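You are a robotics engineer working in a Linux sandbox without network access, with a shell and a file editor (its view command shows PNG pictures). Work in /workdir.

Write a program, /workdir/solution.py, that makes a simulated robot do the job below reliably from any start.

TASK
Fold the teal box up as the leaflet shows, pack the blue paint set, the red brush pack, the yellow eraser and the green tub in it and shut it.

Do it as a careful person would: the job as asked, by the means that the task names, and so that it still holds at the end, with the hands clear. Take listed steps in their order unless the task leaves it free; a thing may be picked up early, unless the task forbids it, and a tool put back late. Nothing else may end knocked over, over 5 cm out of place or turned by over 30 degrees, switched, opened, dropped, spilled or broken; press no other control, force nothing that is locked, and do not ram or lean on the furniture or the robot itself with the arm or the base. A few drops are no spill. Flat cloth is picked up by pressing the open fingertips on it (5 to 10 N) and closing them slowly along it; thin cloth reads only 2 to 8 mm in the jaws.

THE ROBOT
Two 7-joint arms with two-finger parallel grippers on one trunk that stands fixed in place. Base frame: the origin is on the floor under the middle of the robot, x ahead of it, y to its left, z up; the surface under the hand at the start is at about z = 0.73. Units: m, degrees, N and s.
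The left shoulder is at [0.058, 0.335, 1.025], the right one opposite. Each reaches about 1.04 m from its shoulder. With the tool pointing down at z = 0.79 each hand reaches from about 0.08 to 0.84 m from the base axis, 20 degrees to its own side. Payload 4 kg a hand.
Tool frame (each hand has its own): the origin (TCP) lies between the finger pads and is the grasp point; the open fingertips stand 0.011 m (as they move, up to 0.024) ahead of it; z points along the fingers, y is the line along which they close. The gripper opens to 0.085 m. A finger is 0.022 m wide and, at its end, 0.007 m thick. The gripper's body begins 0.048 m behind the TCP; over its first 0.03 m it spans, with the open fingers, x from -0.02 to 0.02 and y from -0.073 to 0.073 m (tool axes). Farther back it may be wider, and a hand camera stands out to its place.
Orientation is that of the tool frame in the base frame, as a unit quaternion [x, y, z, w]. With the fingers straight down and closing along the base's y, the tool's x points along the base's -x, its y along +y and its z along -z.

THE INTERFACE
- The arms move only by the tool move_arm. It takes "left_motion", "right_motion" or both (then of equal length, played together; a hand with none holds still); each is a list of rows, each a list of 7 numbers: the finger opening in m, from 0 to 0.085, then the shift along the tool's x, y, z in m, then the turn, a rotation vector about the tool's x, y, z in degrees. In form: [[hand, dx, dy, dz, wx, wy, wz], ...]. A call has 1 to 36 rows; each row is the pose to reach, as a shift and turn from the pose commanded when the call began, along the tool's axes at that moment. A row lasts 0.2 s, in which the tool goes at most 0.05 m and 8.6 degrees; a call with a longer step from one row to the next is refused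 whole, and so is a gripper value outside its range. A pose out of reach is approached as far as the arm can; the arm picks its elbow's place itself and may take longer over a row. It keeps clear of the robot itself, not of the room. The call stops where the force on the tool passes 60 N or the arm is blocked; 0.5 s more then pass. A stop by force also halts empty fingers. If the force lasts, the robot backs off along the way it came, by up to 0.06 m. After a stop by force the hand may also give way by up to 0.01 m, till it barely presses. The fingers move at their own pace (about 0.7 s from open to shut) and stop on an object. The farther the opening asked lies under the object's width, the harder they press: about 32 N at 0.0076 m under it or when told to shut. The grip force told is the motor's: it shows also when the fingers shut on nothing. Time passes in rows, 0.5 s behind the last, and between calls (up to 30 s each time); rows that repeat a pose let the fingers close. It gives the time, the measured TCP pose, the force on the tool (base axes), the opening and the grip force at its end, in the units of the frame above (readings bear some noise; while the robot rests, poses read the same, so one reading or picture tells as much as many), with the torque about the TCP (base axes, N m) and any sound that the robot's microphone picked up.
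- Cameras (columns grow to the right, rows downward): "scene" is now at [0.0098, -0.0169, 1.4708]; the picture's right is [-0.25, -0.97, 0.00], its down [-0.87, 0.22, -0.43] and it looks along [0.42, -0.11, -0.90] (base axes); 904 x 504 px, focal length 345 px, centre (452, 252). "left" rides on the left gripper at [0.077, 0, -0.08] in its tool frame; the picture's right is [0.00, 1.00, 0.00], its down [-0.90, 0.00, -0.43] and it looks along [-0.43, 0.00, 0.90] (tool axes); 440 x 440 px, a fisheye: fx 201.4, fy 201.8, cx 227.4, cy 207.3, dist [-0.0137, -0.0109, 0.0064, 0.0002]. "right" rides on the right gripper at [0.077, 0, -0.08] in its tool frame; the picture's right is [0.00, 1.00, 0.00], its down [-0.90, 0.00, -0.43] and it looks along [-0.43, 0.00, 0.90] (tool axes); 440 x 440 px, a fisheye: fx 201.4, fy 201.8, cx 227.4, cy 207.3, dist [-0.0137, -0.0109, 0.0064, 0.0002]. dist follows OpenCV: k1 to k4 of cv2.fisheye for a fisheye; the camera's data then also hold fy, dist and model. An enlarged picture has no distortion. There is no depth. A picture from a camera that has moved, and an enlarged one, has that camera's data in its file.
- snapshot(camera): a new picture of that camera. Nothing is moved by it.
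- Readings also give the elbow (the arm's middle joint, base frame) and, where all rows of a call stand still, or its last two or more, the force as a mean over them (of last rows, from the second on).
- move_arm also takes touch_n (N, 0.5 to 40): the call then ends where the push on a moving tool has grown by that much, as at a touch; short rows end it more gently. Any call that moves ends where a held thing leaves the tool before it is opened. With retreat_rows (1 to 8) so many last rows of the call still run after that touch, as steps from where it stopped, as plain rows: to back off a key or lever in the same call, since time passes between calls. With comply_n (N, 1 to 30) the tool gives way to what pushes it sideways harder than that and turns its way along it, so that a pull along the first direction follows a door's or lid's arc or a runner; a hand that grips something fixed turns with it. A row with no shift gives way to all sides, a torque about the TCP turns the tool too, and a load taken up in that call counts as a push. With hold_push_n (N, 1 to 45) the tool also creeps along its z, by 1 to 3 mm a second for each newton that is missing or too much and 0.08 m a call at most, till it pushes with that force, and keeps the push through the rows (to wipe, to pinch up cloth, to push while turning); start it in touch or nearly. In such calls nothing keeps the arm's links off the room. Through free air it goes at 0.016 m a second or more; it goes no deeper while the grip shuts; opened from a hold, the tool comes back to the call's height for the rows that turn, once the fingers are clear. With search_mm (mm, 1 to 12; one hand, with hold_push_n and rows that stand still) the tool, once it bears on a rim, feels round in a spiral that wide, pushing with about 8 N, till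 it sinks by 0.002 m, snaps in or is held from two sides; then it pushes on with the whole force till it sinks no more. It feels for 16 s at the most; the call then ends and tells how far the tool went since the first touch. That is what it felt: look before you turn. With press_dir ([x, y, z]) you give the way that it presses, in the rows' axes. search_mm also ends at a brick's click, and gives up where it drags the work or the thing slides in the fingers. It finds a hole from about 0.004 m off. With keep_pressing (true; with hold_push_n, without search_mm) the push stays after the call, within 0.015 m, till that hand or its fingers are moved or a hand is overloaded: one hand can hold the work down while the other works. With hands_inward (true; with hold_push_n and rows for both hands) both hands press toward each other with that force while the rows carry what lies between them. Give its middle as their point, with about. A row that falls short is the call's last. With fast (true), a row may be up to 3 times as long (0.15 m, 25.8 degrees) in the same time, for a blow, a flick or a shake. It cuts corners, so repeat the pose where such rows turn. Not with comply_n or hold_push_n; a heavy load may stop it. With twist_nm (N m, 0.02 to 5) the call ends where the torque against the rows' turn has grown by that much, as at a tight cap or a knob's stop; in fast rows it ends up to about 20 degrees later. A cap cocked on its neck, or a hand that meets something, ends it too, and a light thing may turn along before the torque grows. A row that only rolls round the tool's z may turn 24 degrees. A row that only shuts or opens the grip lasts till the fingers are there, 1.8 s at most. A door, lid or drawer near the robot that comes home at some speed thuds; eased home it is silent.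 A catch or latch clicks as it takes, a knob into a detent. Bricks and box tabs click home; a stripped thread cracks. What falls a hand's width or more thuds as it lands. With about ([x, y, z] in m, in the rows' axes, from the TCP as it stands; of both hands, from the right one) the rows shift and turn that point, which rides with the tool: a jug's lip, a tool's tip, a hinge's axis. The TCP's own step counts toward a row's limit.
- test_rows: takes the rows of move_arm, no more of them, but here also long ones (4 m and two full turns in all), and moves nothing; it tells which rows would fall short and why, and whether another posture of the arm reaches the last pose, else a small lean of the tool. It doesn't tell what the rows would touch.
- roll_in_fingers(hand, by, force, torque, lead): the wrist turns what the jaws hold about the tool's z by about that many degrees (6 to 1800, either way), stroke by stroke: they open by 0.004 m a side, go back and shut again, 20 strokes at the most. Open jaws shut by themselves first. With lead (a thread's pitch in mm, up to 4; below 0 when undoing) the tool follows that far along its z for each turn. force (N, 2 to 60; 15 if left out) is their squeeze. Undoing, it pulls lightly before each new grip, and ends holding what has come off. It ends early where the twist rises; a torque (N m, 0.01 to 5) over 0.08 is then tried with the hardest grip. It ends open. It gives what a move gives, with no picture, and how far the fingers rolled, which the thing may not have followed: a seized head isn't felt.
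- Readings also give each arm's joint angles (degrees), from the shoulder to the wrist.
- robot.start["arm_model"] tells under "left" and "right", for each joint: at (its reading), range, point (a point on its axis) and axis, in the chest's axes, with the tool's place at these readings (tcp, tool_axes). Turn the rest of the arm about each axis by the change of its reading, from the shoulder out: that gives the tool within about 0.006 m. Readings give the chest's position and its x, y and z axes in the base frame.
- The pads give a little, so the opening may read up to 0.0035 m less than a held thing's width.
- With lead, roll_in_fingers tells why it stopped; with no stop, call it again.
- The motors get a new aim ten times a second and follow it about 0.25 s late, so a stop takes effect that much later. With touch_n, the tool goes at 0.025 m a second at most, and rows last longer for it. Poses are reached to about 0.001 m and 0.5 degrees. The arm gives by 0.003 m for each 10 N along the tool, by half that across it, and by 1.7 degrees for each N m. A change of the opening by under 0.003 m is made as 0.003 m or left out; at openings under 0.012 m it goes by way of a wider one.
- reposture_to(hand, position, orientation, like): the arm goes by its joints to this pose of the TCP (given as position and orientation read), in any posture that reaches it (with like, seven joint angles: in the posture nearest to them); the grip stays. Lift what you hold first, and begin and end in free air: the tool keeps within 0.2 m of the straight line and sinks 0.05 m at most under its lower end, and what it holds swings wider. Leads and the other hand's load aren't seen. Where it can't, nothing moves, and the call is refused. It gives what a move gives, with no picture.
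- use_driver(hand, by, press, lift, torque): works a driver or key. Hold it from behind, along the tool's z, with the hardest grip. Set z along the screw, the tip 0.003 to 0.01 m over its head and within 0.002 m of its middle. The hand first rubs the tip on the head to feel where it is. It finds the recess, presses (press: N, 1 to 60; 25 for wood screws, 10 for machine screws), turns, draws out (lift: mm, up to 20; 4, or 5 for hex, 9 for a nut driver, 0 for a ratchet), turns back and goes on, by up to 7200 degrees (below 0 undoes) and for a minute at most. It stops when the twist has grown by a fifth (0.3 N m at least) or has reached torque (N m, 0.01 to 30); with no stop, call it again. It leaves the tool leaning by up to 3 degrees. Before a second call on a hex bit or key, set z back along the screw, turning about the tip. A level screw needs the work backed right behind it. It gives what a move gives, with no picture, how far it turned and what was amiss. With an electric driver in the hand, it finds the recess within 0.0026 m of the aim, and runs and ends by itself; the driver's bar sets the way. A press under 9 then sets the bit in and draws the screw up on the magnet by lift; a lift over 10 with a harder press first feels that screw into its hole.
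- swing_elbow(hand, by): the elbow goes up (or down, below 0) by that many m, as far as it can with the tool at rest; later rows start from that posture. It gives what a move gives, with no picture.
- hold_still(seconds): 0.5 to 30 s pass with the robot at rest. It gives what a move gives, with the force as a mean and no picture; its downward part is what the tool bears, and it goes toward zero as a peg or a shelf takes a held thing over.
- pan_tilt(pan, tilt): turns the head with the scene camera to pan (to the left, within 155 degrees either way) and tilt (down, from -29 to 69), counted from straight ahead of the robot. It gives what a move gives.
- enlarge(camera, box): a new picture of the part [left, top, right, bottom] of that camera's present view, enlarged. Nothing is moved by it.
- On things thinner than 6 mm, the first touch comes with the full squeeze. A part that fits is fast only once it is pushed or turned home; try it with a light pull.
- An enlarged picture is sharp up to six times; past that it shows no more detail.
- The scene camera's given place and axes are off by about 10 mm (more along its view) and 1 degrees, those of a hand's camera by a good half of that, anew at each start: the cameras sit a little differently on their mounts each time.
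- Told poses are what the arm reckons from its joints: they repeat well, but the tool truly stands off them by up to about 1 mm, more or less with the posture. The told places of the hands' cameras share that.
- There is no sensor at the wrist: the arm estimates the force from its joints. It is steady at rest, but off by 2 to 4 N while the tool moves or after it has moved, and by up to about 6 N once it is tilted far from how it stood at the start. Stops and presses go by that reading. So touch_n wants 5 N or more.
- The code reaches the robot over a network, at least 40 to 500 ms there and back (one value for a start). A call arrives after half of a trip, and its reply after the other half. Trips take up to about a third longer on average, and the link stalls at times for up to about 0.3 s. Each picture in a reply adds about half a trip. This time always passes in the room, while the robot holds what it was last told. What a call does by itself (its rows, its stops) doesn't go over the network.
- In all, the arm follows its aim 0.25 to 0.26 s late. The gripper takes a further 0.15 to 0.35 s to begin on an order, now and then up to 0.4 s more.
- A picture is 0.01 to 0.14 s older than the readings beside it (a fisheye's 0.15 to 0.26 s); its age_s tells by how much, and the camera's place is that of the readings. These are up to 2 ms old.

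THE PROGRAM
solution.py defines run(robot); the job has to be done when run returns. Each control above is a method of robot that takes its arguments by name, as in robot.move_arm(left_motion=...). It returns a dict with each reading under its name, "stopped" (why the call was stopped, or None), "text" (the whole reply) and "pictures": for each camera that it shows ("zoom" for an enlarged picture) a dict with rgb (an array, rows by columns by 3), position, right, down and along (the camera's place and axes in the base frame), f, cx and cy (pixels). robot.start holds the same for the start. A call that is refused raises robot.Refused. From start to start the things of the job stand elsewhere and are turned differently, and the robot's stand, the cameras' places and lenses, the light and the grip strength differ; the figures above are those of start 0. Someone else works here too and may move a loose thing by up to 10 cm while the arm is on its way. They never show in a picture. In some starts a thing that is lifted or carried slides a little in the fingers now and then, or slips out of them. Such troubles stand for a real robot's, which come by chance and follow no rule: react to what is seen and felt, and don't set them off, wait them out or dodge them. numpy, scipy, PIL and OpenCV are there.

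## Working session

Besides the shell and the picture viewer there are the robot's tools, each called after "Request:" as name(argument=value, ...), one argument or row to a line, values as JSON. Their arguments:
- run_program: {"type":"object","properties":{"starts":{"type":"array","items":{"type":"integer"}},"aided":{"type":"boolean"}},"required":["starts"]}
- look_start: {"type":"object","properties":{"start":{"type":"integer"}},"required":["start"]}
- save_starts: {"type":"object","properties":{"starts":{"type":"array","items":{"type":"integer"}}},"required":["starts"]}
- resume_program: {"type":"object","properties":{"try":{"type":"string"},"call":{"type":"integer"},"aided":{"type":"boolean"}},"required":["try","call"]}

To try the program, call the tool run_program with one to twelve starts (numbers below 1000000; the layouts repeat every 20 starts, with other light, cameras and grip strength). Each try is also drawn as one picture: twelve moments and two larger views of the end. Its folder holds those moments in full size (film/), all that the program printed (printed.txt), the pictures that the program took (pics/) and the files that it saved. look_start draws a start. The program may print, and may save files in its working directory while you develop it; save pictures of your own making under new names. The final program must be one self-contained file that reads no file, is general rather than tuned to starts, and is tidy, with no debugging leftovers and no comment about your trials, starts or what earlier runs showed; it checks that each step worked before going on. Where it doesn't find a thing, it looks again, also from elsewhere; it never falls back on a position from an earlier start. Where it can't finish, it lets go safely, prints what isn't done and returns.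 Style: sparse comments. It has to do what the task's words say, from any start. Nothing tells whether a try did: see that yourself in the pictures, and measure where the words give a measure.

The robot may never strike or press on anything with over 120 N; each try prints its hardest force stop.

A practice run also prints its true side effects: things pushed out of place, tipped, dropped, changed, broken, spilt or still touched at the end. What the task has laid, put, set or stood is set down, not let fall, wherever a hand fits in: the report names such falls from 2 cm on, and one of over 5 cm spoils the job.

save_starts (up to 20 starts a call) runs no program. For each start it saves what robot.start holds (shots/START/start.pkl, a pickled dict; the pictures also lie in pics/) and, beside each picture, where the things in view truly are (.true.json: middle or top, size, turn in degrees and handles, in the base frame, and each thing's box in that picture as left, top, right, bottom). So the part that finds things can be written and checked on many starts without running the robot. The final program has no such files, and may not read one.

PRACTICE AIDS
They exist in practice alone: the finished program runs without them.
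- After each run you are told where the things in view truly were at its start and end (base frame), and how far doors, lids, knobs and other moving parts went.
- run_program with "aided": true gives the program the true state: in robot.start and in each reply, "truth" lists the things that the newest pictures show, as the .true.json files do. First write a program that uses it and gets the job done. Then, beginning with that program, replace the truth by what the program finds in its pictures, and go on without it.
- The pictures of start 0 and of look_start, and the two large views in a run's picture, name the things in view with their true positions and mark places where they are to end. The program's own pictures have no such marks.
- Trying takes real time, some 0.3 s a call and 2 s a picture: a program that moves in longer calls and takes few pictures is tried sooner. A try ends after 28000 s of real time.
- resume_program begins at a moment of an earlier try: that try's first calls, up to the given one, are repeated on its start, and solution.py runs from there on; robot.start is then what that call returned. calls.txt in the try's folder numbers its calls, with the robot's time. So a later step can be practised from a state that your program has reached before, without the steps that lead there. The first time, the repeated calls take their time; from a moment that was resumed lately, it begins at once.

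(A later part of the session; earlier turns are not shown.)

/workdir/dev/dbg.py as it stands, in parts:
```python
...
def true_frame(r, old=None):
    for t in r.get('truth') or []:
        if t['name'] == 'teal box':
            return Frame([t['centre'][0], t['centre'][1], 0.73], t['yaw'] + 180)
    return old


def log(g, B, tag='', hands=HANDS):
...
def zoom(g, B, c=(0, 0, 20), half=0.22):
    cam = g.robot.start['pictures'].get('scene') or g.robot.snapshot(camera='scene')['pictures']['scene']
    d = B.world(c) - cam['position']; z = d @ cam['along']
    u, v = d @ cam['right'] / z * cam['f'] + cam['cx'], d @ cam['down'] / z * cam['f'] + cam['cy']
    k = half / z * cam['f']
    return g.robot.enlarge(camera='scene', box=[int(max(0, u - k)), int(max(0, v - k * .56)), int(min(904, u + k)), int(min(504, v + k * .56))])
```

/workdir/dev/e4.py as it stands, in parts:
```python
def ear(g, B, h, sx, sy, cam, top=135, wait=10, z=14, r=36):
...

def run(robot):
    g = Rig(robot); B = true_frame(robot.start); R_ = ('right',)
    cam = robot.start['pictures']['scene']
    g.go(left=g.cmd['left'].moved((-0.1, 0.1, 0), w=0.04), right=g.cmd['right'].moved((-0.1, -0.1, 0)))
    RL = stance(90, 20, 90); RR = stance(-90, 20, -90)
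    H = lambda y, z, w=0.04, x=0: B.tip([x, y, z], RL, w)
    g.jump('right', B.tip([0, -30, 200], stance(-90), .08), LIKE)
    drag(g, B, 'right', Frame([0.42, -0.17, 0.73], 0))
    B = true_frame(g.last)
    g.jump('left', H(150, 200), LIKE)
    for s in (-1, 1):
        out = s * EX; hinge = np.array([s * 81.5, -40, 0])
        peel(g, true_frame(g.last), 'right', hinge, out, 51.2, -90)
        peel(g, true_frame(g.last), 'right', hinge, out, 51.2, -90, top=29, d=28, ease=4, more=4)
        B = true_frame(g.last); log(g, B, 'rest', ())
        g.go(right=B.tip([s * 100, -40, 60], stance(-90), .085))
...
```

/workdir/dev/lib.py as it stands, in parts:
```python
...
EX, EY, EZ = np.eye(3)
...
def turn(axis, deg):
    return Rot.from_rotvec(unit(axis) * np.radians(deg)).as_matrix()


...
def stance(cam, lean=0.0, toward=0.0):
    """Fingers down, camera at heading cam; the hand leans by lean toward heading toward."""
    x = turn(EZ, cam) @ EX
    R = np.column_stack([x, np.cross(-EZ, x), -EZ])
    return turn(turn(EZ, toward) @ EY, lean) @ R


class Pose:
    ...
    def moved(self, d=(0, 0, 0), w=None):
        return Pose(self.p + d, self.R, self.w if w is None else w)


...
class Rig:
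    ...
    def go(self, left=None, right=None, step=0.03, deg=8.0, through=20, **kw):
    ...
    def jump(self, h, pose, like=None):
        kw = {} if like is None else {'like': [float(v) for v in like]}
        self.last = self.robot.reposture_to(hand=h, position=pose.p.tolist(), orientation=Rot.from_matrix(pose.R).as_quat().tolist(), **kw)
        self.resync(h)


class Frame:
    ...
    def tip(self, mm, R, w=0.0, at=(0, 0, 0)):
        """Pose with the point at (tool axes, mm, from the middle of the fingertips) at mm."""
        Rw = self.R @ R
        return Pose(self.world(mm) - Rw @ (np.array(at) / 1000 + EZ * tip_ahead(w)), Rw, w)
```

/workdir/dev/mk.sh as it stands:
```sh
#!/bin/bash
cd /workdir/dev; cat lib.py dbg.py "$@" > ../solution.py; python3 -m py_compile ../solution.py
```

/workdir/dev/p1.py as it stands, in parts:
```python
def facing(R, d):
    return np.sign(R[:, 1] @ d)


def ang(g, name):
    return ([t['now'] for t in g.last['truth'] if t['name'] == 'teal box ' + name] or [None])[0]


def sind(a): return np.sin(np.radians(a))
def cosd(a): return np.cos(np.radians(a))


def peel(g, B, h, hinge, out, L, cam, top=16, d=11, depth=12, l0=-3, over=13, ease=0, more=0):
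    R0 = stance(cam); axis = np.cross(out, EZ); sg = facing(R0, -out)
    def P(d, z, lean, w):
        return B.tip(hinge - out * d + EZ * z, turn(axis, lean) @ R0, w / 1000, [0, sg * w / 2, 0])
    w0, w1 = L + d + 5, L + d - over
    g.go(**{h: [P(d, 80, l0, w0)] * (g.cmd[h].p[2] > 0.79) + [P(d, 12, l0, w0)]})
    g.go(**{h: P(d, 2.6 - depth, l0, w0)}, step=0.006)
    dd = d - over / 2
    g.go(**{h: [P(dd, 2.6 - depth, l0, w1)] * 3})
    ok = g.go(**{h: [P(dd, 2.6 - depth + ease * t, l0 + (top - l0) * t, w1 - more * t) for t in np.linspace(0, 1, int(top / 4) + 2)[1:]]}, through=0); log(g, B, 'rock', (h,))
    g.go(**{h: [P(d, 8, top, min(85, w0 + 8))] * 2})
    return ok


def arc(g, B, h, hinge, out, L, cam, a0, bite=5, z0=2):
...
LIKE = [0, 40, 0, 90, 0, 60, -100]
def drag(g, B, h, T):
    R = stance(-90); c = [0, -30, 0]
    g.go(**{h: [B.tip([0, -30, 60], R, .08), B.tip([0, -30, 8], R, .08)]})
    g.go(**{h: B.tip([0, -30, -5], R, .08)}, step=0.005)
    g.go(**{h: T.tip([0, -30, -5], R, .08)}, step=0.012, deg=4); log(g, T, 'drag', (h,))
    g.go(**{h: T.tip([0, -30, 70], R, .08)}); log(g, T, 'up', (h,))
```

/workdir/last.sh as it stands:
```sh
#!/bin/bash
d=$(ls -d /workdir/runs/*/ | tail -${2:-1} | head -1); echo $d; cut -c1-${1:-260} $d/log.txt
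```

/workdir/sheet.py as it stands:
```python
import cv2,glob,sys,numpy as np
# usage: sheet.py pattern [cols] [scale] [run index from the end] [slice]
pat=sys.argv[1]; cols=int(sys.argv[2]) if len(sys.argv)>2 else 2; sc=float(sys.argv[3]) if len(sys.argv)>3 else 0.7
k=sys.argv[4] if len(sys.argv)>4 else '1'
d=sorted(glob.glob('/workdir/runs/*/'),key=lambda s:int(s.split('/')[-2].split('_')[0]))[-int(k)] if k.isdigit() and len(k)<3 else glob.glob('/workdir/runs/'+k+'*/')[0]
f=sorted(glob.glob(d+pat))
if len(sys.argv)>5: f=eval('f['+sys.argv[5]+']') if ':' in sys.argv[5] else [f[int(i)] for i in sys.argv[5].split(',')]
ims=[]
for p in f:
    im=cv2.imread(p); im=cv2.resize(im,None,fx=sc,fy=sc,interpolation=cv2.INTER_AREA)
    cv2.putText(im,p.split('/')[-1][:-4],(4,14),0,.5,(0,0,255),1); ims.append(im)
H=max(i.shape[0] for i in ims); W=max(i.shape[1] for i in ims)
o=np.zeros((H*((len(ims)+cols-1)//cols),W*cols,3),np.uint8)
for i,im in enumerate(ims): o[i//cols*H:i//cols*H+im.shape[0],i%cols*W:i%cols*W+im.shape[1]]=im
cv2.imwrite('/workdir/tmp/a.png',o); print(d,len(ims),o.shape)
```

```bash
cd /workdir; ./last.sh 260; python3 sheet.py 'pics/*zoom.png' 2 0.7
```

```text
/workdir/runs/020_start19/
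drag       t23 | R [5.5,-30.2,1.9] e[5.2,-0.2,5.9] F[5.1,-0.5,9.8] w82.5 | box [23, 0, 1] y2 t0 
up         t25 | R [-0.6,-30.7,70.1] e[-0.6,-0.7,0.4] F[-0.8,-0.1,-1.8] w79.2 | box [21, 0, 2] y2 t0 Traceback (most recent call last):
  File "/workdir/sheet.py", line 12, in <module>
    H=max(i.shape[0] for i in ims); W=max(i.shape[1] for i in ims)
ValueError: max() iterable argument is empty
```

```bash
cd /workdir; cat dev/arm.py; python3 - <<'E'
import pickle
st=pickle.load(open('shots/19/start.pkl','rb'))
print([k for k in st]); print(st['arm_model']['left'].keys() if isinstance(st['arm_model']['left'],dict) else 0)
E
tail -5 runs/020*/calls.txt | cut -c1-300
```

```text
import numpy as np, pickle
from scipy.spatial.transform import Rotation as Rot
class Arm:
    def __init__(s, start, hand):
        m=start['arm_model'][hand]; s.at=np.array(m['at']); s.rng=np.array(m['range'])
        s.pt=np.array(m['point']); s.ax=np.array(m['axis']); s.ax/=np.linalg.norm(s.ax,axis=1)[:,None]
        s.tcp=np.array(m['tcp']); s.R0=np.array(m['tool_axes']).T
        s.c=np.array(start['chest position'])
    def fk(s,q):
        R=np.eye(3); t=s.c.copy(); P=[];A=[]
        for i in range(7):
            P.append(R@s.pt[i]+t); A.append(R@s.ax[i])
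            r=Rot.from_rotvec(s.ax[i]*np.radians(q[i]-s.at[i])).as_matrix()
            t=t+R@(s.pt[i]-r@s.pt[i]); R=R@r
        return R@s.tcp+t, R@s.R0, np.array(P), np.array(A)
    def ik(s,p,R,q,n=60):
        q=np.array(q,float)
        for _ in range(n):
            pp,RR,P,A=s.fk(q)
            e=np.r_[p-pp,0.3*Rot.from_matrix(R@RR.T).as_rotvec()]
            if np.linalg.norm(e)<1e-4: break
            J=np.vstack([np.cross(A,pp-P).T,0.3*A.T])
            d=np.degrees(J.T@np.linalg.solve(J@J.T+1e-4*np.eye(6),e))
            d*=min(1,15/np.abs(d).max())
            q=np.clip(q+d,s.rng[:,0]+2,s.rng[:,1]-2)
        return q,np.linalg.norm(e)
['stopped', 'text', 'clock', 'left_position', 'left_orientation', 'left_wrist_force', 'left_torque', 'left_grip_width', 'left_grasp_force', 'left_joint angles', 'left_elbow', 'right_position', 'right_orientation', 'right_wrist_force', 'right_torque', 'right_grip_width', 'right_grasp_force', 'right_joint angles', 'right_elbow', 'chest position', 'chest axes', 'head pan, tilt', 'pictures', 'arm_model']
dict_keys(['at', 'range', 'point', 'axis', 'slides', 'tcp', 'tool_axes'])
4 20.0 s move_arm
5 22.9 s move_arm
6 24.3 s move_arm
7 25.1 s move_arm
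8 27.9 s reposture_to
```

```bash
cd /workdir; cat > dev/fake.py <<'E'
"""Kinematic dry run: python3 dev/fake.py [start] [xc yc]"""
import sys, json, glob, pickle, runpy, os, copy, traceback, numpy as np
from scipy.spatial.transform import Rotation as Rot
from scipy.spatial import cKDTree
sys.path.insert(0, '/workdir/dev'); from arm import Arm
NAMES = 'right side,left side,right front ear,left front ear,right back ear,left back ear,front wall,wall top,inner wall,back wall,lid,lid flap,right lid wing,left lid wing'.split(',')
def box(x, y, z, n=5):
    g = np.stack(np.meshgrid(*[np.linspace(a, b, max(2, int(abs(b - a) / 9) + 1)) for a, b in (x, y, z)]), -1).reshape(-1, 3); return g
def cloud(w):
    w = w * 500; t = 24 - 13 * (w / 42.5) ** 2
    P = [box((-19, 19), (-40, 40), (-100, -48)), box((-52, -29), (-17, 17), (-118, -82)), box((64, 97), (-14, 14), (-112, -81)), box((35, 78), (-45, 45), (-162, -134))]
    a = np.linspace(0, 6.28, 20)
    P += [np.c_[39 * np.cos(a), 39 * np.sin(a), 0 * a + z] for z in range(-350, -95, 12)]
    for s in (-1, 1):
        P += [box((-11, 11), (s * w, s * (w + 12)), (t - 37, t))]
        for k in np.linspace(0, 1, 6):
            P += [box((-17, 17), (s * ((w + 25) * (1 - k) + (61 + w / 5) * k),) * 2, ((t - 49) * (1 - k) + (-62 - w / 2) * k,) * 2)]
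    return np.vstack(P) / 1000
class Fake:
    class Refused(Exception): pass
    def __init__(s, n, at=None):
        s.start = pickle.load(open(f'/workdir/shots/{n}/start.pkl', 'rb'))
        T = json.load(open(glob.glob(f'/workdir/shots/{n}/pics/*scene*.true.json')[0]))['things']
        T = [t for t in T if 'now' not in t] + [{'name': 'teal box ' + k, 'now': 70.0} for k in NAMES]
        if at:
            b = [t for t in T if t['name'] == 'teal box'][0]; b['centre'][:2] = at[:2]; b['yaw'] = -180 + (at[2] if len(at) > 2 else 0)
        s.start['truth'] = T; s.st = dict(s.start); s.t = 0; s.n = 0; s.seen = set()
        s.arm = {h: Arm(s.start, h) for h in ('left', 'right')}
        s.q = {h: np.array(s.start[h + '_joint angles']) for h in s.arm}
        s.P = {h: (np.array(s.start[h + '_position']), Rot.from_quat(s.start[h + '_orientation']).as_matrix(), 0.085) for h in s.arm}
    def warn(s, kind, msg):
        where = '>'.join('%s:%d' % (f.name, f.lineno) for f in traceback.extract_stack() if 'solution' in f.filename and f.name not in ('go', 'jump'))
        if (kind, where) not in s.seen: s.seen.add((kind, where)); print('call', s.n, kind, msg, where)
    def check(s, hs):
        for h in hs:
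            p, R, w = s.P[h]; s.q[h], e = s.arm[h].ik(p, R, s.q[h])
            if e > 0.002: s.warn('reach ' + h, '%.3f q%s' % (e, np.round(s.q[h]).tolist()))
        C = {h: cloud(s.P[h][2]) @ s.P[h][1].T + s.P[h][0] for h in s.P}
        d = cKDTree(C['left']).query(C['right'])[0].min()
        if d < 0.015: s.warn('hands', '%.0f mm' % (d * 1000))
    def reply(s):
        s.n += 1; r = dict(s.st); r.update(clock=s.t, stopped=None, text='', pictures={})
        for h, (p, R, w) in s.P.items():
            r[h + '_position'] = p.tolist(); r[h + '_orientation'] = Rot.from_matrix(R).as_quat().tolist(); r[h + '_grip_width'] = w; r[h + '_joint angles'] = s.q[h].tolist()
        return r
    def move_arm(s, left_motion=None, right_motion=None, **kw):
        M = {h: np.array(m) for h, m in (('left', left_motion), ('right', right_motion)) if m is not None}; P0 = dict(s.P)
        n = len(next(iter(M.values()))); assert 1 <= n <= 36 and all(len(m) == n for m in M.values())
        for i in range(n):
            for h, m in M.items():
                p, R, _ = P0[h]; p2, R2 = p + R @ m[i, 1:4], R @ Rot.from_rotvec(m[i, 4:], degrees=True).as_matrix()
                rv = Rot.from_matrix(s.P[h][1].T @ R2).as_rotvec(degrees=True)
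                assert np.linalg.norm(p2 - s.P[h][0]) < 0.0501 and (np.linalg.norm(rv) < 8.6 or np.linalg.norm(rv[:2]) < 1e-3 and abs(rv[2]) < 24) and 0 <= m[i, 0] <= 0.085
                s.P[h] = (p2, R2, m[i, 0])
            if i % 2 == (n - 1) % 2: s.check(M)
        s.t += n * 0.2 + 0.8; return s.reply()
    def reposture_to(s, hand, position, orientation, like=None):
        s.P[hand] = (np.array(position), Rot.from_quat(orientation).as_matrix(), s.P[hand][2])
        if like is not None: s.q[hand] = np.array(like)
        s.check([hand]); s.t += 4; return s.reply()
    def hold_still(s, seconds): s.t += seconds; return s.reply()
    def pan_tilt(s, pan, tilt): return s.reply()
    def snapshot(s, camera): return {'pictures': {camera: s.start['pictures'][camera]}, 'text': ''}
    def enlarge(s, camera, box): return {'pictures': {'zoom': s.start['pictures']['scene']}, 'text': ''}
if __name__ == '__main__':
    os.makedirs('/workdir/tmp/dry', exist_ok=True); os.chdir('/workdir/tmp/dry'); open('log.txt', 'w')
    f = Fake(int(sys.argv[1]) if len(sys.argv) > 1 else 19, [float(v) for v in sys.argv[2:]] or [0.42, -0.17])
    runpy.run_path('/workdir/solution.py')['run'](f); print('dry ok: %d calls, %.0f s' % (f.n, f.t))
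E
sed -i 's/\* (g.cmd\[h\].p\[2\] > 0.79)/* int(g.cmd[h].p[2] > 0.79)/' dev/p1.py; sed -i 's/\[0.42, -0.17, 0.73\]/[0.40, -0.17, 0.73]/' dev/e4.py; dev/mk.sh p1.py e4.py; time python3 dev/fake.py
```

```text
call 20 reach right 0.008 q[37.0, 35.0, 11.0, 143.0, 26.0, -6.0, -144.0] run:258>arc:208
dry ok: 70 calls, 215 s
real	0m1.066s
user	0m1.197s
sys	0m0.044s
```

```bash
cd /workdir; python3 - <<'E'
s=open('dev/e4.py').read()
a=s.index("def run(")
s=s[:a]+'''CAM = {'left': 90, 'right': -90}
OTHER = {'left': 'right', 'right': 'left'}


def hold(g, B, h, x, y, w=0.055, lean=20):
    R = stance(CAM[h], lean, CAM[h])
    g.go(**{h: [B.tip([x, y, 80], R, w), B.tip([x, y, 12], R, w)]})
    g.go(**{h: B.tip([x, y, -5], R, w)}, step=0.005)


def away(g, B, h, y=150):
    c = g.cmd[h]
    g.go(**{h: [c.moved((0, 0, 0.82 - min(c.p[2], 0.82))), B.tip([0, np.sign(CAM[h]) * y, 100], stance(CAM[h]), c.w)]})


def run(robot):
    g = Rig(robot); B = true_frame(robot.start)
    g.go(left=g.cmd['left'].moved((-0.1, 0.1, 0), w=0.04), right=g.cmd['right'].moved((-0.1, -0.1, 0)))
    g.jump('right', B.tip([0, -30, 200], stance(-90), .08), LIKE)
    drag(g, B, 'right', Frame([0.40, -0.17, 0.73], 0))
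    B = true_frame(g.last); away(g, B, 'right')
    g.jump('left', B.tip([0, 150, 200], stance(90), .06), LIKE)
    for s, h in ((-1, 'left'), (1, 'right')):
        sy = np.sign(CAM[h]); name = 'left side' if s > 0 else 'right side'
        out = s * EX; hinge = np.array([s * 81.5, sy * 35, 0])
        peel(g, true_frame(g.last), h, hinge, out, 51.2, CAM[h])
        peel(g, true_frame(g.last), h, hinge, out, 51.2, CAM[h], top=29, d=28, ease=4, more=4)
        B = true_frame(g.last); log(g, B, 'rest', ())
        g.go(**{h: B.tip([s * 100, sy * 35, 60], stance(CAM[h]), .085)})
        hold(g, B, OTHER[h], -s * 15, -sy * 55)
        Q = arc(g, B, h, hinge, out, 51.2, CAM[h], ang(g, name))
        assert ang(g, name) > 60
        for a, wait in (((136, 0), (136, 3), (136, 6), (136, 12), (136, 30)) if s < 0 else ((136, 30),)):
            g.go(**{h: [Q(40 * cosd(b), 2.6 + 40 * sind(b), 0) for b in np.linspace(90, a, 4)]}, step=0.02)
            if wait: g.last = robot.hold_still(seconds=wait)
            a1 = ang(g, name)
            g.go(**{h: [Q(40 * cosd(b), 2.6 + 40 * sind(b), 0) for b in np.linspace(a, 90, 3)] + [Q(35, 36, 0)]}, step=0.03); log(g, B, 'w%d a%.0f' % (wait, a1), ())
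        away(g, B, h)
        away(g, B, OTHER[h])
    B = true_frame(g.last)
    hold(g, B, 'right', 0, -45)
    g.go(left=B.tip([0, 150, 110], stance(90), 0)); log(g, B, 'hold')
    ear(g, B, 'left', -1, 1, 90)
    ear(g, B, 'left', 1, 1, 90, top=145, wait=3)
    zoom(g, B, half=0.16)
'''
open('dev/e4.py','w').write(s)
E
dev/mk.sh p1.py e4.py; for p in "0.42 -0.17" "0.37 -0.2" "0.5 -0.2" "0.37 -0.1"; do python3 dev/fake.py 19 $p; done
```

```text
dry ok: 74 calls, 225 s
dry ok: 74 calls, 225 s
dry ok: 74 calls, 226 s
dry ok: 74 calls, 225 s
```

Request:
run_program(
  starts=[19],
  aided=true,
)

```text
start 19: the program ran to its end; ended at 236 s after 80 calls; force stops 0; side effects: starter box is still touched; picture: runs/021_start19/film.png
truly, at the start (base frame, m): teal box middle [0.52, -0.163, 0.731], turned -179.0 degrees; blue paint set middle [0.593, 0.257, 0.752], turned -56.0 degrees; teal box inside top [0.52, -0.165, 0.733], turned -179.0 degrees; red brush pack middle [0.665, 0.307, 0.751], turned -56.0 degrees; yellow eraser middle [0.489, 0.236, 0.751], turned -56.0 degrees; green tub middle [0.537, 0.167, 0.76], turned -56.0 degrees; teal box right side middle [0.412, -0.165, 0.731], turned to -0.0 degrees (shut 90.0, open 0.0); teal box right front ear middle [0.411, -0.053, 0.731], turned to -0.0 degrees (shut 90.0, open 0.0); starter goods board middle [0.583, 0.25, 0.736], turned -56.0 degrees; teal box front wall middle [0.518, -0.051, 0.731], turned to -0.0 degrees (shut 90.0, open 0.0); teal box wall top middle [0.517, -0.022, 0.731], turned to -0.0 degrees (shut 90.0, open 0.0); teal box inner wall middle [0.516, 0.006, 0.731], turned to -0.0 degrees (shut 90.0, open 0.0); teal box right back ear middle [0.415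, -0.277, 0.731], turned to 0.0 degrees (shut 90.0, open 0.0); teal box back wall middle [0.522, -0.276, 0.731], turned to -0.0 degrees (shut 90.0, open 0.0); teal box left side middle [0.627, -0.161, 0.731], turned to -0.0 degrees (shut 90.0, open 0.0); teal box left front ear middle [0.625, -0.049, 0.731], turned to -0.0 degrees (shut 90.0, open 0.0)
truly, at the end (base frame, m): teal box middle [0.442, -0.167, 0.731], turned -179.0 degrees; blue paint set middle [0.593, 0.257, 0.752], turned -56.0 degrees; teal box inside top [0.442, -0.169, 0.733], turned -179.0 degrees; red brush pack middle [0.665, 0.307, 0.751], turned -56.0 degrees; yellow eraser middle [0.489, 0.236, 0.751], turned -56.0 degrees; green tub middle [0.537, 0.167, 0.76], turned -56.0 degrees; teal box back wall middle [0.445, -0.279, 0.731], turned to 0.0 degrees (shut 90.0, open 0.0); teal box left front ear middle [0.5, -0.077, 0.763], turned to 78.9 degrees (shut 90.0, open 0.0); teal box left side middle [0.53, -0.165, 0.756], turned to 76.0 degrees (shut 90.0, open 0.0); teal box right side middle [0.354, -0.169, 0.756], turned to 75.6 degrees (shut 90.0, open 0.0); teal box left back ear middle [0.532, -0.277, 0.756], turned to 0.0 degrees (shut 90.0, open 0.0); teal box right back ear middle [0.357, -0.281, 0.756], turned to 0.0 degrees (shut 90.0, open 0.0); teal box front wall middle [0.439, -0.055, 0.732], turned to 0.1 degrees (shut 90.0, open 0.0); teal box wall top middle [0.439, -0.026, 0.732], turned to -0.0 degrees (shut 90.0, open 0.0); teal box inner wall middle [0.438, 0.003, 0.732], turned to -0.0 degrees (shut 90.0, open 0.0); teal box right front ear middle [0.379, -0.078, 0.763], turned to 76.2 degrees (shut 90.0, open 0.0)
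truly, parts that move: teal box right side turns from 90 (shut) to 0 (open) degrees: -0 at the start, -0 to 131.4 on the way, 75.6 at the end; teal box right front ear turns from 90 (shut) to 0 (open) degrees: -0 at the start, -0 to 129.3 on the way, 76.2 at the end; teal box front wall turns from 90 (shut) to 0 (open) degrees: -0 at the start, -0 to 0.1 on the way, 0.1 at the end; teal box wall top turns from 90 (shut) to 0 (open) degrees: -0 at the start, -0 to -0 on the way, -0 at the end; teal box inner wall turns from 90 (shut) to 0 (open) degrees: -0 at the start, -0 to -0 on the way, -0 at the end; teal box right back ear turns from 90 (shut) to 0 (open) degrees: 0 at the start, 0 to 0 on the way, 0 at the end; teal box back wall turns from 90 (shut) to 0 (open) degrees: -0 at the start, -0 to -0 on the way, 0 at the end; teal box left side turns from 90 (shut) to 0 (open) degrees: -0 at the start, -0 to 131.6 on the way, 76 at the end
```

```bash
cd /workdir; ./last.sh 260; python3 sheet.py 'pics/*zoom.png' 2 0.7
```

```text
/workdir/runs/021_start19/
drag       t23 | R [5.8,-28.5,2.0] e[5.5,1.5,5.9] F[4.5,-0.1,11.1] w82.7 | box [27, 1, 1] y2 t0 
up         t25 | R [-1.0,-29.6,70.4] e[-1.0,0.4,0.7] F[0.1,-0.1,-1.3] w79.2 | box [25, 1, 2] y2 t0 
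rock       t37 | L [-100.3,32.2,8.9] e[-0.2,-2.7,11.0] F[-2.7,2.9,17.1] w53.2 | box [5, -1, 1] y1 t0 Sn22
rock       t45 | L [-88.6,33.0,14.5] e[-1.8,-2.0,4.4] F[-1.9,-1.7,6.4] w64.5 | box [8, 0, 1] y-1 t0 Sn38
rest       t46 | box [0, 0, 2] y0 t0 Sn20
bite       t54 | L [-85.4,35.3,7.5] e[-4.4,0.4,-0.5] F[-3.2,2.9,1.5] w85.1 | box [0, 0, 1] y0 t0 Sn18
arc        t58 | L [-41.7,34.1,35.3] e[-2.7,-0.8,1.0] F[-2.7,-1.2,1.2] w85.1 | box [1, 0, 1] y0 t0 Sn87
w0 a129    t61 | box [1, 0, 1] y0 t0 Sn65
w3 a131    t67 | box [2, 0, 1] y0 t0 Sn75
w6 a131    t77 | box [2, 0, 1] y0 t0 Sn78
w12 a131   t93 | box [2, 0, 1] y0 t0 Sn78
w30 a131   t126 | box [2, 0, 1] y0 t0 Sn78
rock       t139 | R [101.2,-34.3,0.9] e[0.0,0.0,0.0] F[-0.8,-0.6,1.1] w48.8 | box [4, 0, 1] y0 t0 Sn78 STOP in row 5 (right hand): the held thing left the tool;
rock       t148 | R [87.2,-34.5,11.2] e[0.0,0.0,0.0] F[-1.4,1.4,0.6] w62.7 | box [2, 1, 1] y0 t0 Sn78 Sf11 STOP in row 8 (right hand): the held thing left the tool;
rest       t149 | box [0, 0, 1] y0 t0 Sn78 Sf11
bite       t157 | R [86.9,-35.5,9.0] e[4.0,-0.5,1.0] F[6.7,-1.3,-1.4] w85.1 | box [0, 0, 1] y0 t0 Sn78 Sf14
arc        t161 | R [40.4,-34.5,35.3] e[1.3,0.5,1.0] F[2.9,0.4,0.4] w85.1 | box [-1, -1, 1] y0 t0 Sn78 Sf88
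w30 a132   t194 | box [-1, -2, 1] y-1 t0 Sn78 Sf78
hold       t205 | L [0.1,149.6,110.0] e[0.1,-0.5,0.0] F[-0.2,-0.1,-1.0] w0.0 | R [0.2,-45.3,5.5] e[0.3,-0.1,9.9] F[-3.5,-1.2,25.2] w57.6 | box [1, 0, 1] y0 t0 Sn78 Sf78
ear90      t210 | L [-45.7,96.1,13.8] e[-0.1,0.5,-0.2] F[-1.1,-0.3,-0.9] w0.0 | box [1, 0, 1] y0 t0 Sn88 Sf78 EFn90
ear        t211 | L [-44.2,69.4,13.9] e[0.4,0.0,-0.1] F[1.7,1.4,0.0] w0.0 | box [1, 0, 1] y0 t0 Sn81 Sf78 EFn129
rest       t224 | L [-55.8,112.7,83.7] e[-0.3,0.1,-0.3] F[0.6,1.3,-0.7] w0.0 | box [1, 0, 1] y0 t0 Sn76 Sf78 EFn76
ear90      t229 | L [44.6,95.4,13.7] e[-0.9,-0.3,-0.3] F[1.5,1.8,1.5] w0.0 | box [1, 0, 1] y0 t0 Sn76 Sf87 EFn76 EFf91
ear        t230 | L [47.4,62.3,13.9] e[-0.5,-0.6,-0.1] F[-0.8,-0.4,0.6] w0.0 | box [1, 0, 1] y0 t0 Sn76 Sf78 EFn76 EFf139
rest       t236 | L [55.3,112.5,83.9] e[-0.1,-0.1,-0.1] F[2.4,0.9,1.2] w0.0 | box [1, 0, 1] y0 t0 Sn76 Sf76 EFn76 EFf79
/workdir/runs/021_start19/ 3 (706, 1266, 3)
```

View /workdir/tmp/a.png

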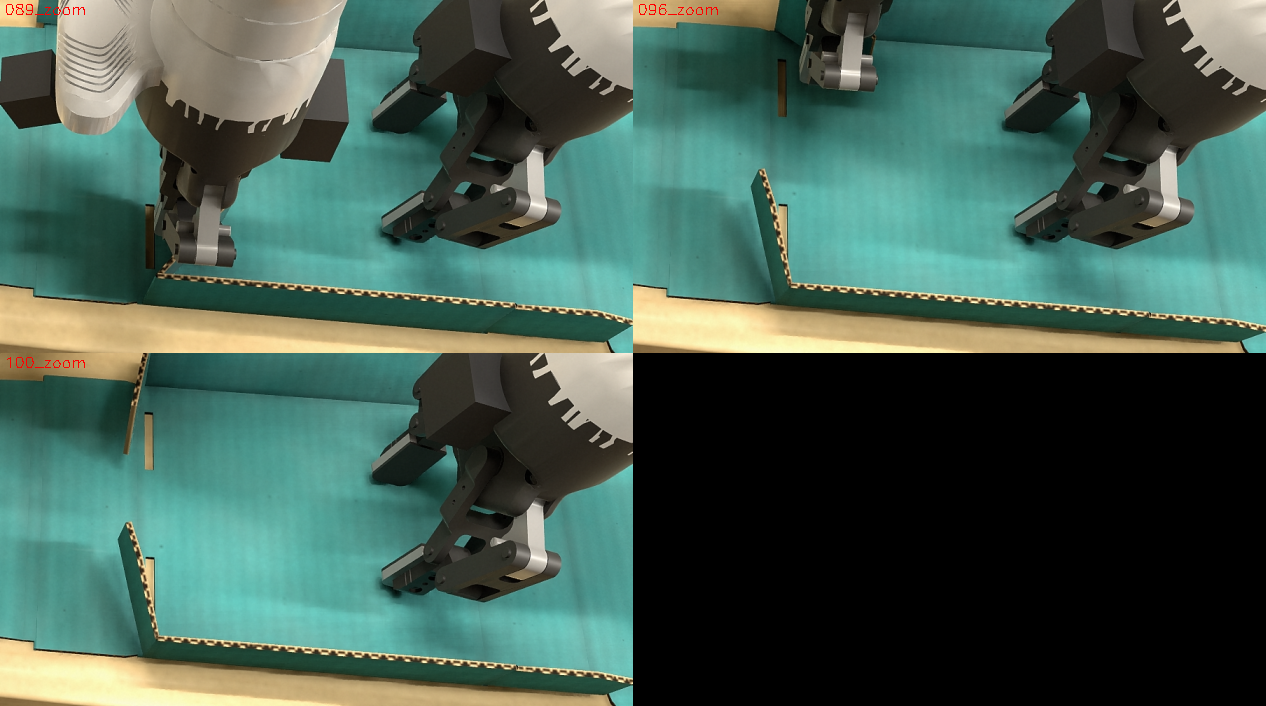

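```bash
cd /workdir
python3 - <<'E'
s=open('dev/e4.py').read()
a=s.index("def run(")
open('dev/p2.py','w').write(s[:a])
E
cat > dev/e5.py <<'E'


def strip(a, b, c, r=50.2):
    p = np.array([86.6, 1.3]); t = 0
    for L, d in ((51.2, a), (6.7, b), (r, c)):
        t += d; p = p + L * np.array([cosd(t), sind(t)])
    return p


def run(robot):
    g = Rig(robot); B = true_frame(robot.start); h = 'left'; L_ = (h,)
    g.cmd['right'].w = 0.055
    g.go(right=g.cmd['right'].moved((0, 0, 0.02)), left=B.tip([0, 150, 100], stance(90), 0.07))
    hold(g, B, 'right', 0, -55, lean=25)
    g.go(left=B.tip([0, 150, 100], stance(0), 0.07))
    B = true_frame(g.last)
    hinge = np.array([0, 137.8, 0])
    peel(g, B, h, hinge, EY, 56.9, 0, top=30, ease=3); log(g, B, 'rest', ())
    peel(g, true_frame(g.last), h, hinge, EY, 56.9, 0, top=32, d=20, ease=3, more=4); log(g, B, 'rest', ())
    zoom(g, B, (0, 90, 20), half=0.16)
    B = true_frame(g.last)
    a0 = np.array([ang(g, k) for k in ('front wall', 'wall top', 'inner wall')])
    R0 = stance(0); sg = facing(R0, EY)
    def Q(p, lean=-8, w=0.07, side=1): return B.tip([0, p[0], p[1]], turn(np.cross(EY, EZ), lean) @ R0, w, [0, side * sg * w * 500, 0])
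    e0 = strip(*a0); low = min(e0[1] - 2, 12)
    g.go(left=[Q(e0 + [8, 15]), Q(e0 + [6, -low])])
    path = [Q(strip(*(a0 + np.array([1.8, 1.1, 1]) * u)) - [5 * max(0, 1 - u / 20), low], w=0.07) for u in np.linspace(0, 40, 11)]
    g.go(left=path[:1] * 2, step=0.004); log(g, B, 'bite', L_)
    for k in (1, 3, 5, 7, 9):
        g.go(left=path[k:k + 2], step=0.008); log(g, B, 'arc', L_)
    zoom(g, B, (0, 90, 20), half=0.16)
    g.last = robot.hold_still(seconds=6)
    g.go(left=[Q([100, 95]), Q([170, 95]), Q([170, 125])]); log(g, B, 'rest', ())
    zoom(g, B, (0, 90, 20), half=0.16)
E
dev/mk.sh p1.py p2.py e5.py; python3 dev/fake.py; tail -2 runs/021*/calls.txt
```

```text
call 0 hands 5 mm run:267
call 1 hands 13 mm run:268>hold:246
call 1 reach right 0.024 q[-31.0, 109.0, -136.0, 121.0, 83.0, 115.0, 173.0] run:268>hold:246
call 2 reach right 0.127 q[-41.0, 119.0, -121.0, 122.0, 94.0, 107.0, 173.0] run:268>hold:247
call 15 hands 14 mm run:282
dry ok: 23 calls, 49 s
79 236.3 s move_arm
80 236.4 s enlarge
```

```bash
cd /workdir; sed -i "s/g.go(right=g.cmd\['right'\].moved((0, 0, 0.02)), left=B.tip(\[0, 150, 100\], stance(90), 0.07))/g.go(right=g.cmd['right'].moved((0, 0, 0.03)), left=B.tip([0, 150, 100], stance(90), 0.07)); g.resync('right')/; s/low\], w=0.07) for u/low], w=0.07 if u < 20 else 0.045) for u/; s/Q(\[100, 95\]), Q(\[170, 95\]), Q(\[170, 125\])/Q([100, 100], w=.045), Q([170, 100], w=.045), Q([170, 125], w=.045)/" dev/e5.py; dev/mk.sh p1.py p2.py e5.py; python3 dev/fake.py | tail -2
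```

```text
call 15 hands 14 mm run:282
dry ok: 23 calls, 49 s
```

Request:
resume_program(
  try="021_start19",
  call=79,
  aided=true,
)

```text
start 19: the program ran to its end; ended at 283 s after 30 calls; force stops 0; side effects: starter box is still touched; picture: runs/022_start19/film.png
truly, at the start (base frame, m): teal box middle [0.52, -0.163, 0.731], turned -179.0 degrees; blue paint set middle [0.593, 0.257, 0.752], turned -56.0 degrees; teal box inside top [0.52, -0.165, 0.733], turned -179.0 degrees; red brush pack middle [0.665, 0.307, 0.751], turned -56.0 degrees; yellow eraser middle [0.489, 0.236, 0.751], turned -56.0 degrees; green tub middle [0.537, 0.167, 0.76], turned -56.0 degrees; teal box right side middle [0.412, -0.165, 0.731], turned to -0.0 degrees (shut 90.0, open 0.0); teal box right front ear middle [0.411, -0.053, 0.731], turned to -0.0 degrees (shut 90.0, open 0.0); starter goods board middle [0.583, 0.25, 0.736], turned -56.0 degrees; teal box front wall middle [0.518, -0.051, 0.731], turned to -0.0 degrees (shut 90.0, open 0.0); teal box wall top middle [0.517, -0.022, 0.731], turned to -0.0 degrees (shut 90.0, open 0.0); teal box inner wall middle [0.516, 0.006, 0.731], turned to -0.0 degrees (shut 90.0, open 0.0); teal box right back ear middle [0.415, -0.277, 0.731], turned to 0.0 degrees (shut 90.0, open 0.0); teal box back wall middle [0.522, -0.276, 0.731], turned to -0.0 degrees (shut 90.0, open 0.0); teal box left side middle [0.627, -0.161, 0.731], turned to -0.0 degrees (shut 90.0, open 0.0); teal box left front ear middle [0.625, -0.049, 0.731], turned to -0.0 degrees (shut 90.0, open 0.0)
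truly, at the end (base frame, m): teal box middle [0.443, -0.168, 0.731], turned -179.0 degrees; blue paint set middle [0.593, 0.257, 0.752], turned -56.0 degrees; teal box inside top [0.443, -0.17, 0.733], turned -179.0 degrees; red brush pack middle [0.665, 0.307, 0.751], turned -56.0 degrees; yellow eraser middle [0.489, 0.236, 0.751], turned -56.0 degrees; green tub middle [0.537, 0.167, 0.76], turned -56.0 degrees; teal box back wall middle [0.445, -0.28, 0.732], turned to 0.0 degrees (shut 90.0, open 0.0); teal box inner wall middle [0.44, -0.046, 0.804], turned to 10.9 degrees (shut 90.0, open 0.0); teal box left back ear middle [0.534, -0.278, 0.756], turned to 0.0 degrees (shut 90.0, open 0.0); teal box right back ear middle [0.357, -0.282, 0.756], turned to 0.0 degrees (shut 90.0, open 0.0); teal box left side middle [0.532, -0.166, 0.756], turned to 73.1 degrees (shut 90.0, open 0.0); teal box right side middle [0.354, -0.17, 0.756], turned to 73.6 degrees (shut 90.0, open 0.0); teal box wall top middle [0.44, -0.051, 0.776], turned to 17.7 degrees (shut 90.0, open 0.0); teal box front wall middle [0.44, -0.067, 0.752], turned to 54.0 degrees (shut 90.0, open 0.0); teal box right front ear middle [0.379, -0.079, 0.764], turned to 76.2 degrees (shut 90.0, open 0.0); teal box left front ear middle [0.502, -0.078, 0.764], turned to 78.9 degrees (shut 90.0, open 0.0)
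truly, parts that move: teal box right side turns from 90 (shut) to 0 (open) degrees: -0 at the start, -0 to 131.4 on the way, 73.6 at the end; teal box right front ear turns from 90 (shut) to 0 (open) degrees: -0 at the start, -0 to 129.3 on the way, 76.2 at the end; teal box front wall turns from 90 (shut) to 0 (open) degrees: -0 at the start, -0 to 95.8 on the way, 54 at the end; teal box wall top turns from 90 (shut) to 0 (open) degrees: -0 at the start, -1.3 to 35.2 on the way, 17.7 at the end; teal box inner wall turns from 90 (shut) to 0 (open) degrees: -0 at the start, -0 to 25.9 on the way, 10.9 at the end; teal box right back ear turns from 90 (shut) to 0 (open) degrees: 0 at the start, 0 to 0 on the way, 0 at the end; teal box back wall turns from 90 (shut) to 0 (open) degrees: -0 at the start, -0 to -0 on the way, 0 at the end; teal box left side turns from 90 (shut) to 0 (open) degrees: -0 at the start, -0 to 131.6 on the way, 73.1 at the end
```

```bash
cd /workdir; ./last.sh 260; python3 sheet.py 'pics/*zoom.png' 2 0.7
```

```text
/workdir/runs/022_start19/
rock       t251 | L [1.2,162.2,13.0] e[1.3,5.5,4.8] F[1.0,7.6,10.5] w59.2 | box [0, 0, 1] y0 t0 Sn76 Sf76 EFn76 EFf79 T13 I18
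rest       t253 | box [0, 0, 1] y0 t0 Sn76 Sf76 EFn76 EFf79 F0.5 T-1.3 I2.0
rock       t261 | L [0.9,156.6,14.7] e[1.0,7.4,4.2] F[0.1,10.8,13.3] w64.5 | box [0, -1, 1] y0 t0 Sn76 Sf76 EFn76 EFf79 T12 I26
rest       t262 | box [0, -1, 1] y0 t0 Sn76 Sf76 EFn76 EFf79 F0.3 T-1.1 I7.5
bite       t265 | L [-0.3,157.2,6.8] e[-0.3,2.4,-0.3] F[1.1,3.3,-0.6] w70.8 | box [1, 0, 1] y0 t0 Sn76 Sf76 EFn76 EFf79 T-0.7 I7.2
arc        t267 | L [-0.5,145.3,47.3] e[-0.5,1.0,-0.1] F[1.3,2.4,-0.3] w70.4 | box [1, 0, 1] y0 t0 Sn76 Sf76 EFn76 EFf79 F14 T8.5 I18
arc        t269 | L [-0.3,119.4,78.7] e[-0.4,1.1,1.0] F[-0.4,2.3,0.4] w70.8 | box [1, 0, 1] y0 t0 Sn76 Sf76 EFn76 EFf79 F32 T12 I22
arc        t270 | L [-0.2,95.8,90.6] e[-0.2,0.8,0.6] F[0.1,2.4,1.6] w45.1 | box [1, 0, 1] y0 t0 Sn74 Sf76 EFn78 EFf79 F58 T11 I21
arc        t272 | L [-0.6,58.8,87.2] e[-0.6,0.6,0.5] F[-1.1,3.4,2.2] w45.1 | box [1, 0, 1] y0 t0 Sn73 Sf74 EFn88 EFf88 F86 T7.9 I17
arc        t274 | L [-0.2,31.0,72.1] e[-0.2,1.8,3.2] F[1.1,3.6,4.6] w45.5 | box [1, 0, 1] y0 t0 Sn74 Sf74 EFn111 EFf112 F96 T34 I24
rest       t282 | box [1, 0, 1] y0 t0 Sn74 Sf73 EFn76 EFf79 F54 T18 I11
/workdir/runs/022_start19/ 3 (706, 1266, 3)
```

View /workdir/tmp/a.png

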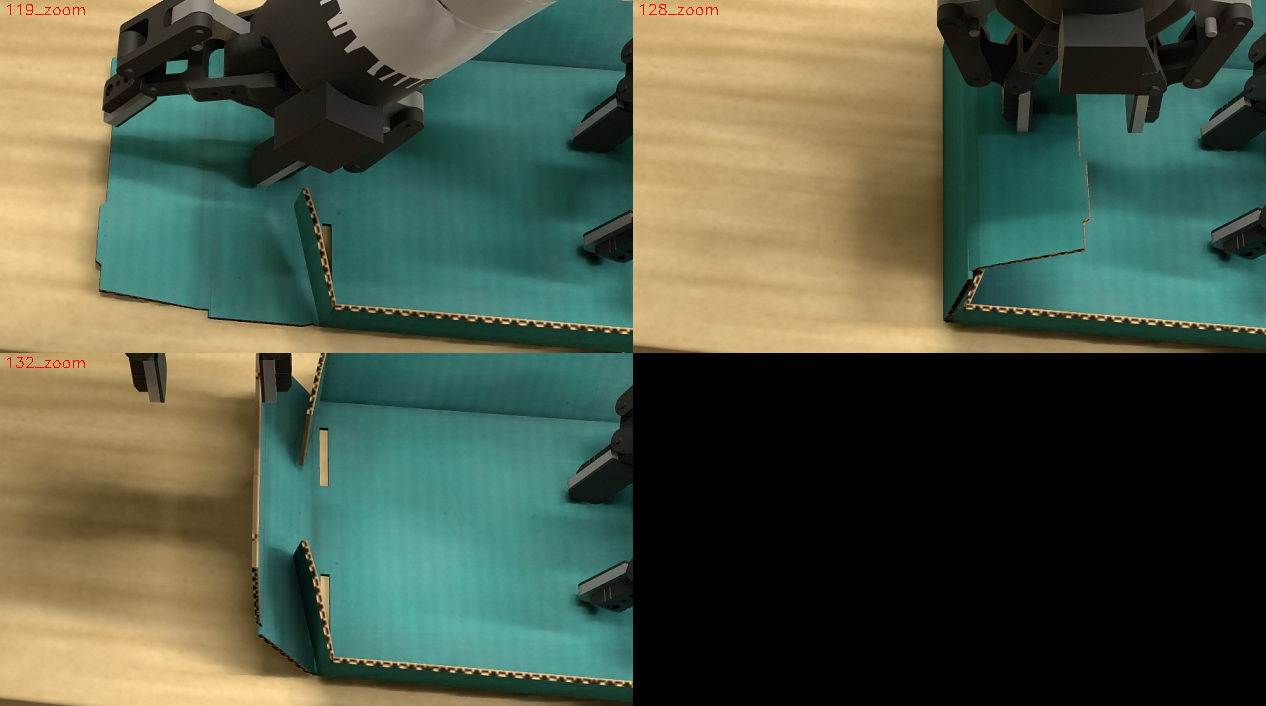

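```bash
cd /workdir; python3 - <<'E'
s=open('dev/e5.py').read()
a=s.index("def run(")
open('dev/p3.py','w').write(s[:a])
E
cat > dev/e6.py <<'E'


def run(robot):
    g = Rig(robot); B = true_frame(robot.start); h = 'left'; L_ = (h,)
    g.cmd['left'].w = 0.045
    R0 = stance(0); sg = facing(R0, EY)
    def Q(p, w): return B.tip([0, p[0], p[1]], R0, w / 1000, [0, -sg * w / 2, 0])
    def on(F, S, r=38):
        t = F + S
        p = strip(F, S / 2, S / 2, r) + 1.3 * np.array([sind(t), -cosd(t)])
        return p + [7 * np.clip((180 - t) / 30, 0, 1) + 5 * np.clip((130 - t) / 30, 0, 1), 0]
    g.go(left=[Q([160, 120], 60), Q([160, 82], 60)])
    for F, S, w in ((54, 29, 60), (72, 45, 60), (78, 75, 60), (78, 102, 60), (80, 120, 60), (84, 135, 48), (87, 150, 34), (89, 165, 22), (90, 180, 12)):
        g.go(left=Q(on(F, S), w), step=0.006); log(g, B, 'F%d S%d' % (F, S), L_)
        if S in (102, 150): zoom(g, B, (0, 70, 20), half=0.14)
    for w in (8, 0):
        g.go(left=[B.tip([0, 83.3, 15], R0, w / 1000)] * 4); log(g, B, 'w%d' % w, L_)
    zoom(g, B, (0, 70, 20), half=0.14)
    g.go(left=[B.tip([0, 83.3, 15], R0, .05)] * 4); log(g, B, 'open', L_)
    g.go(left=[B.tip([0, 83.3, 100], R0, .05), B.tip([0, 200, 120], R0, .05)]); log(g, B, 'up', L_)
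    zoom(g, B, (0, 70, 20), half=0.14)
E
dev/mk.sh p1.py p2.py p3.py e6.py; python3 dev/fake.py | tail -1; tail -2 runs/022*/calls.txt
```

```text
dry ok: 14 calls, 26 s
108 282.5 s snapshot
109 282.6 s enlarge
```

Request:
resume_program(
  try="022_start19",
  call=107,
  aided=true,
)

```text
start 19: the program ran to its end; ended at 307 s after 22 calls; force stops 0; side effects: starter box is still touched; picture: runs/023_start19/film.png
truly, at the start (base frame, m): teal box middle [0.52, -0.163, 0.731], turned -179.0 degrees; blue paint set middle [0.593, 0.257, 0.752], turned -56.0 degrees; teal box inside top [0.52, -0.165, 0.733], turned -179.0 degrees; red brush pack middle [0.665, 0.307, 0.751], turned -56.0 degrees; yellow eraser middle [0.489, 0.236, 0.751], turned -56.0 degrees; green tub middle [0.537, 0.167, 0.76], turned -56.0 degrees; teal box right side middle [0.412, -0.165, 0.731], turned to -0.0 degrees (shut 90.0, open 0.0); teal box right front ear middle [0.411, -0.053, 0.731], turned to -0.0 degrees (shut 90.0, open 0.0); starter goods board middle [0.583, 0.25, 0.736], turned -56.0 degrees; teal box front wall middle [0.518, -0.051, 0.731], turned to -0.0 degrees (shut 90.0, open 0.0); teal box wall top middle [0.517, -0.022, 0.731], turned to -0.0 degrees (shut 90.0, open 0.0); teal box inner wall middle [0.516, 0.006, 0.731], turned to -0.0 degrees (shut 90.0, open 0.0); teal box right back ear middle [0.415, -0.277, 0.731], turned to 0.0 degrees (shut 90.0, open 0.0); teal box back wall middle [0.522, -0.276, 0.731], turned to -0.0 degrees (shut 90.0, open 0.0); teal box left side middle [0.627, -0.161, 0.731], turned to -0.0 degrees (shut 90.0, open 0.0); teal box left front ear middle [0.625, -0.049, 0.731], turned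 to -0.0 degrees (shut 90.0, open 0.0)
truly, at the end (base frame, m): teal box middle [0.443, -0.168, 0.731], turned -179.0 degrees; blue paint set middle [0.593, 0.257, 0.752], turned -56.0 degrees; teal box inside top [0.443, -0.17, 0.733], turned -179.0 degrees; red brush pack middle [0.665, 0.307, 0.751], turned -56.0 degrees; yellow eraser middle [0.489, 0.236, 0.751], turned -56.0 degrees; green tub middle [0.537, 0.167, 0.76], turned -56.0 degrees; teal box back wall middle [0.446, -0.28, 0.731], turned to 0.0 degrees (shut 90.0, open 0.0); teal box left back ear middle [0.532, -0.278, 0.756], turned to 0.0 degrees (shut 90.0, open 0.0); teal box right back ear middle [0.359, -0.282, 0.756], turned to 0.0 degrees (shut 90.0, open 0.0); teal box left side middle [0.53, -0.166, 0.757], turned to 78.3 degrees (shut 90.0, open 0.0); teal box right side middle [0.356, -0.17, 0.757], turned to 78.2 degrees (shut 90.0, open 0.0); teal box inner wall middle [0.44, -0.058, 0.803], turned to 32.0 degrees (shut 90.0, open 0.0); teal box wall top middle [0.44, -0.051, 0.776], turned to 21.6 degrees (shut 90.0, open 0.0); teal box front wall middle [0.44, -0.066, 0.752], turned to 54.1 degrees (shut 90.0, open 0.0); teal box lid middle [0.448, -0.387, 0.732], turned to -0.0 degrees (shut 90.0, open 0.0); teal box left front ear middle [0.499, -0.078, 0.762], turned to 79.3 degrees (shut 90.0, open 0.0)
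truly, parts that move: teal box right side turns from 90 (shut) to 0 (open) degrees: -0 at the start, -0 to 80.1 on the way, 78.2 at the end; teal box right front ear turns from 90 (shut) to 0 (open) degrees: -0 at the start, -0 to 111.8 on the way, 87.7 at the end; teal box front wall turns from 90 (shut) to 0 (open) degrees: -0 at the start, -0 to 95.8 on the way, 54.1 at the end; teal box wall top turns from 90 (shut) to 0 (open) degrees: -0 at the start, -1.3 to 45.7 on the way, 21.6 at the end; teal box inner wall turns from 90 (shut) to 0 (open) degrees: -0 at the start, -0 to 59 on the way, 32 at the end; teal box right back ear turns from 90 (shut) to 0 (open) degrees: 0 at the start, 0 to 0 on the way, 0 at the end; teal box back wall turns from 90 (shut) to 0 (open) degrees: -0 at the start, -0 to -0 on the way, 0 at the end; teal box left side turns from 90 (shut) to 0 (open) degrees: -0 at the start, -0 to 80.1 on the way, 78.3 at the end
```

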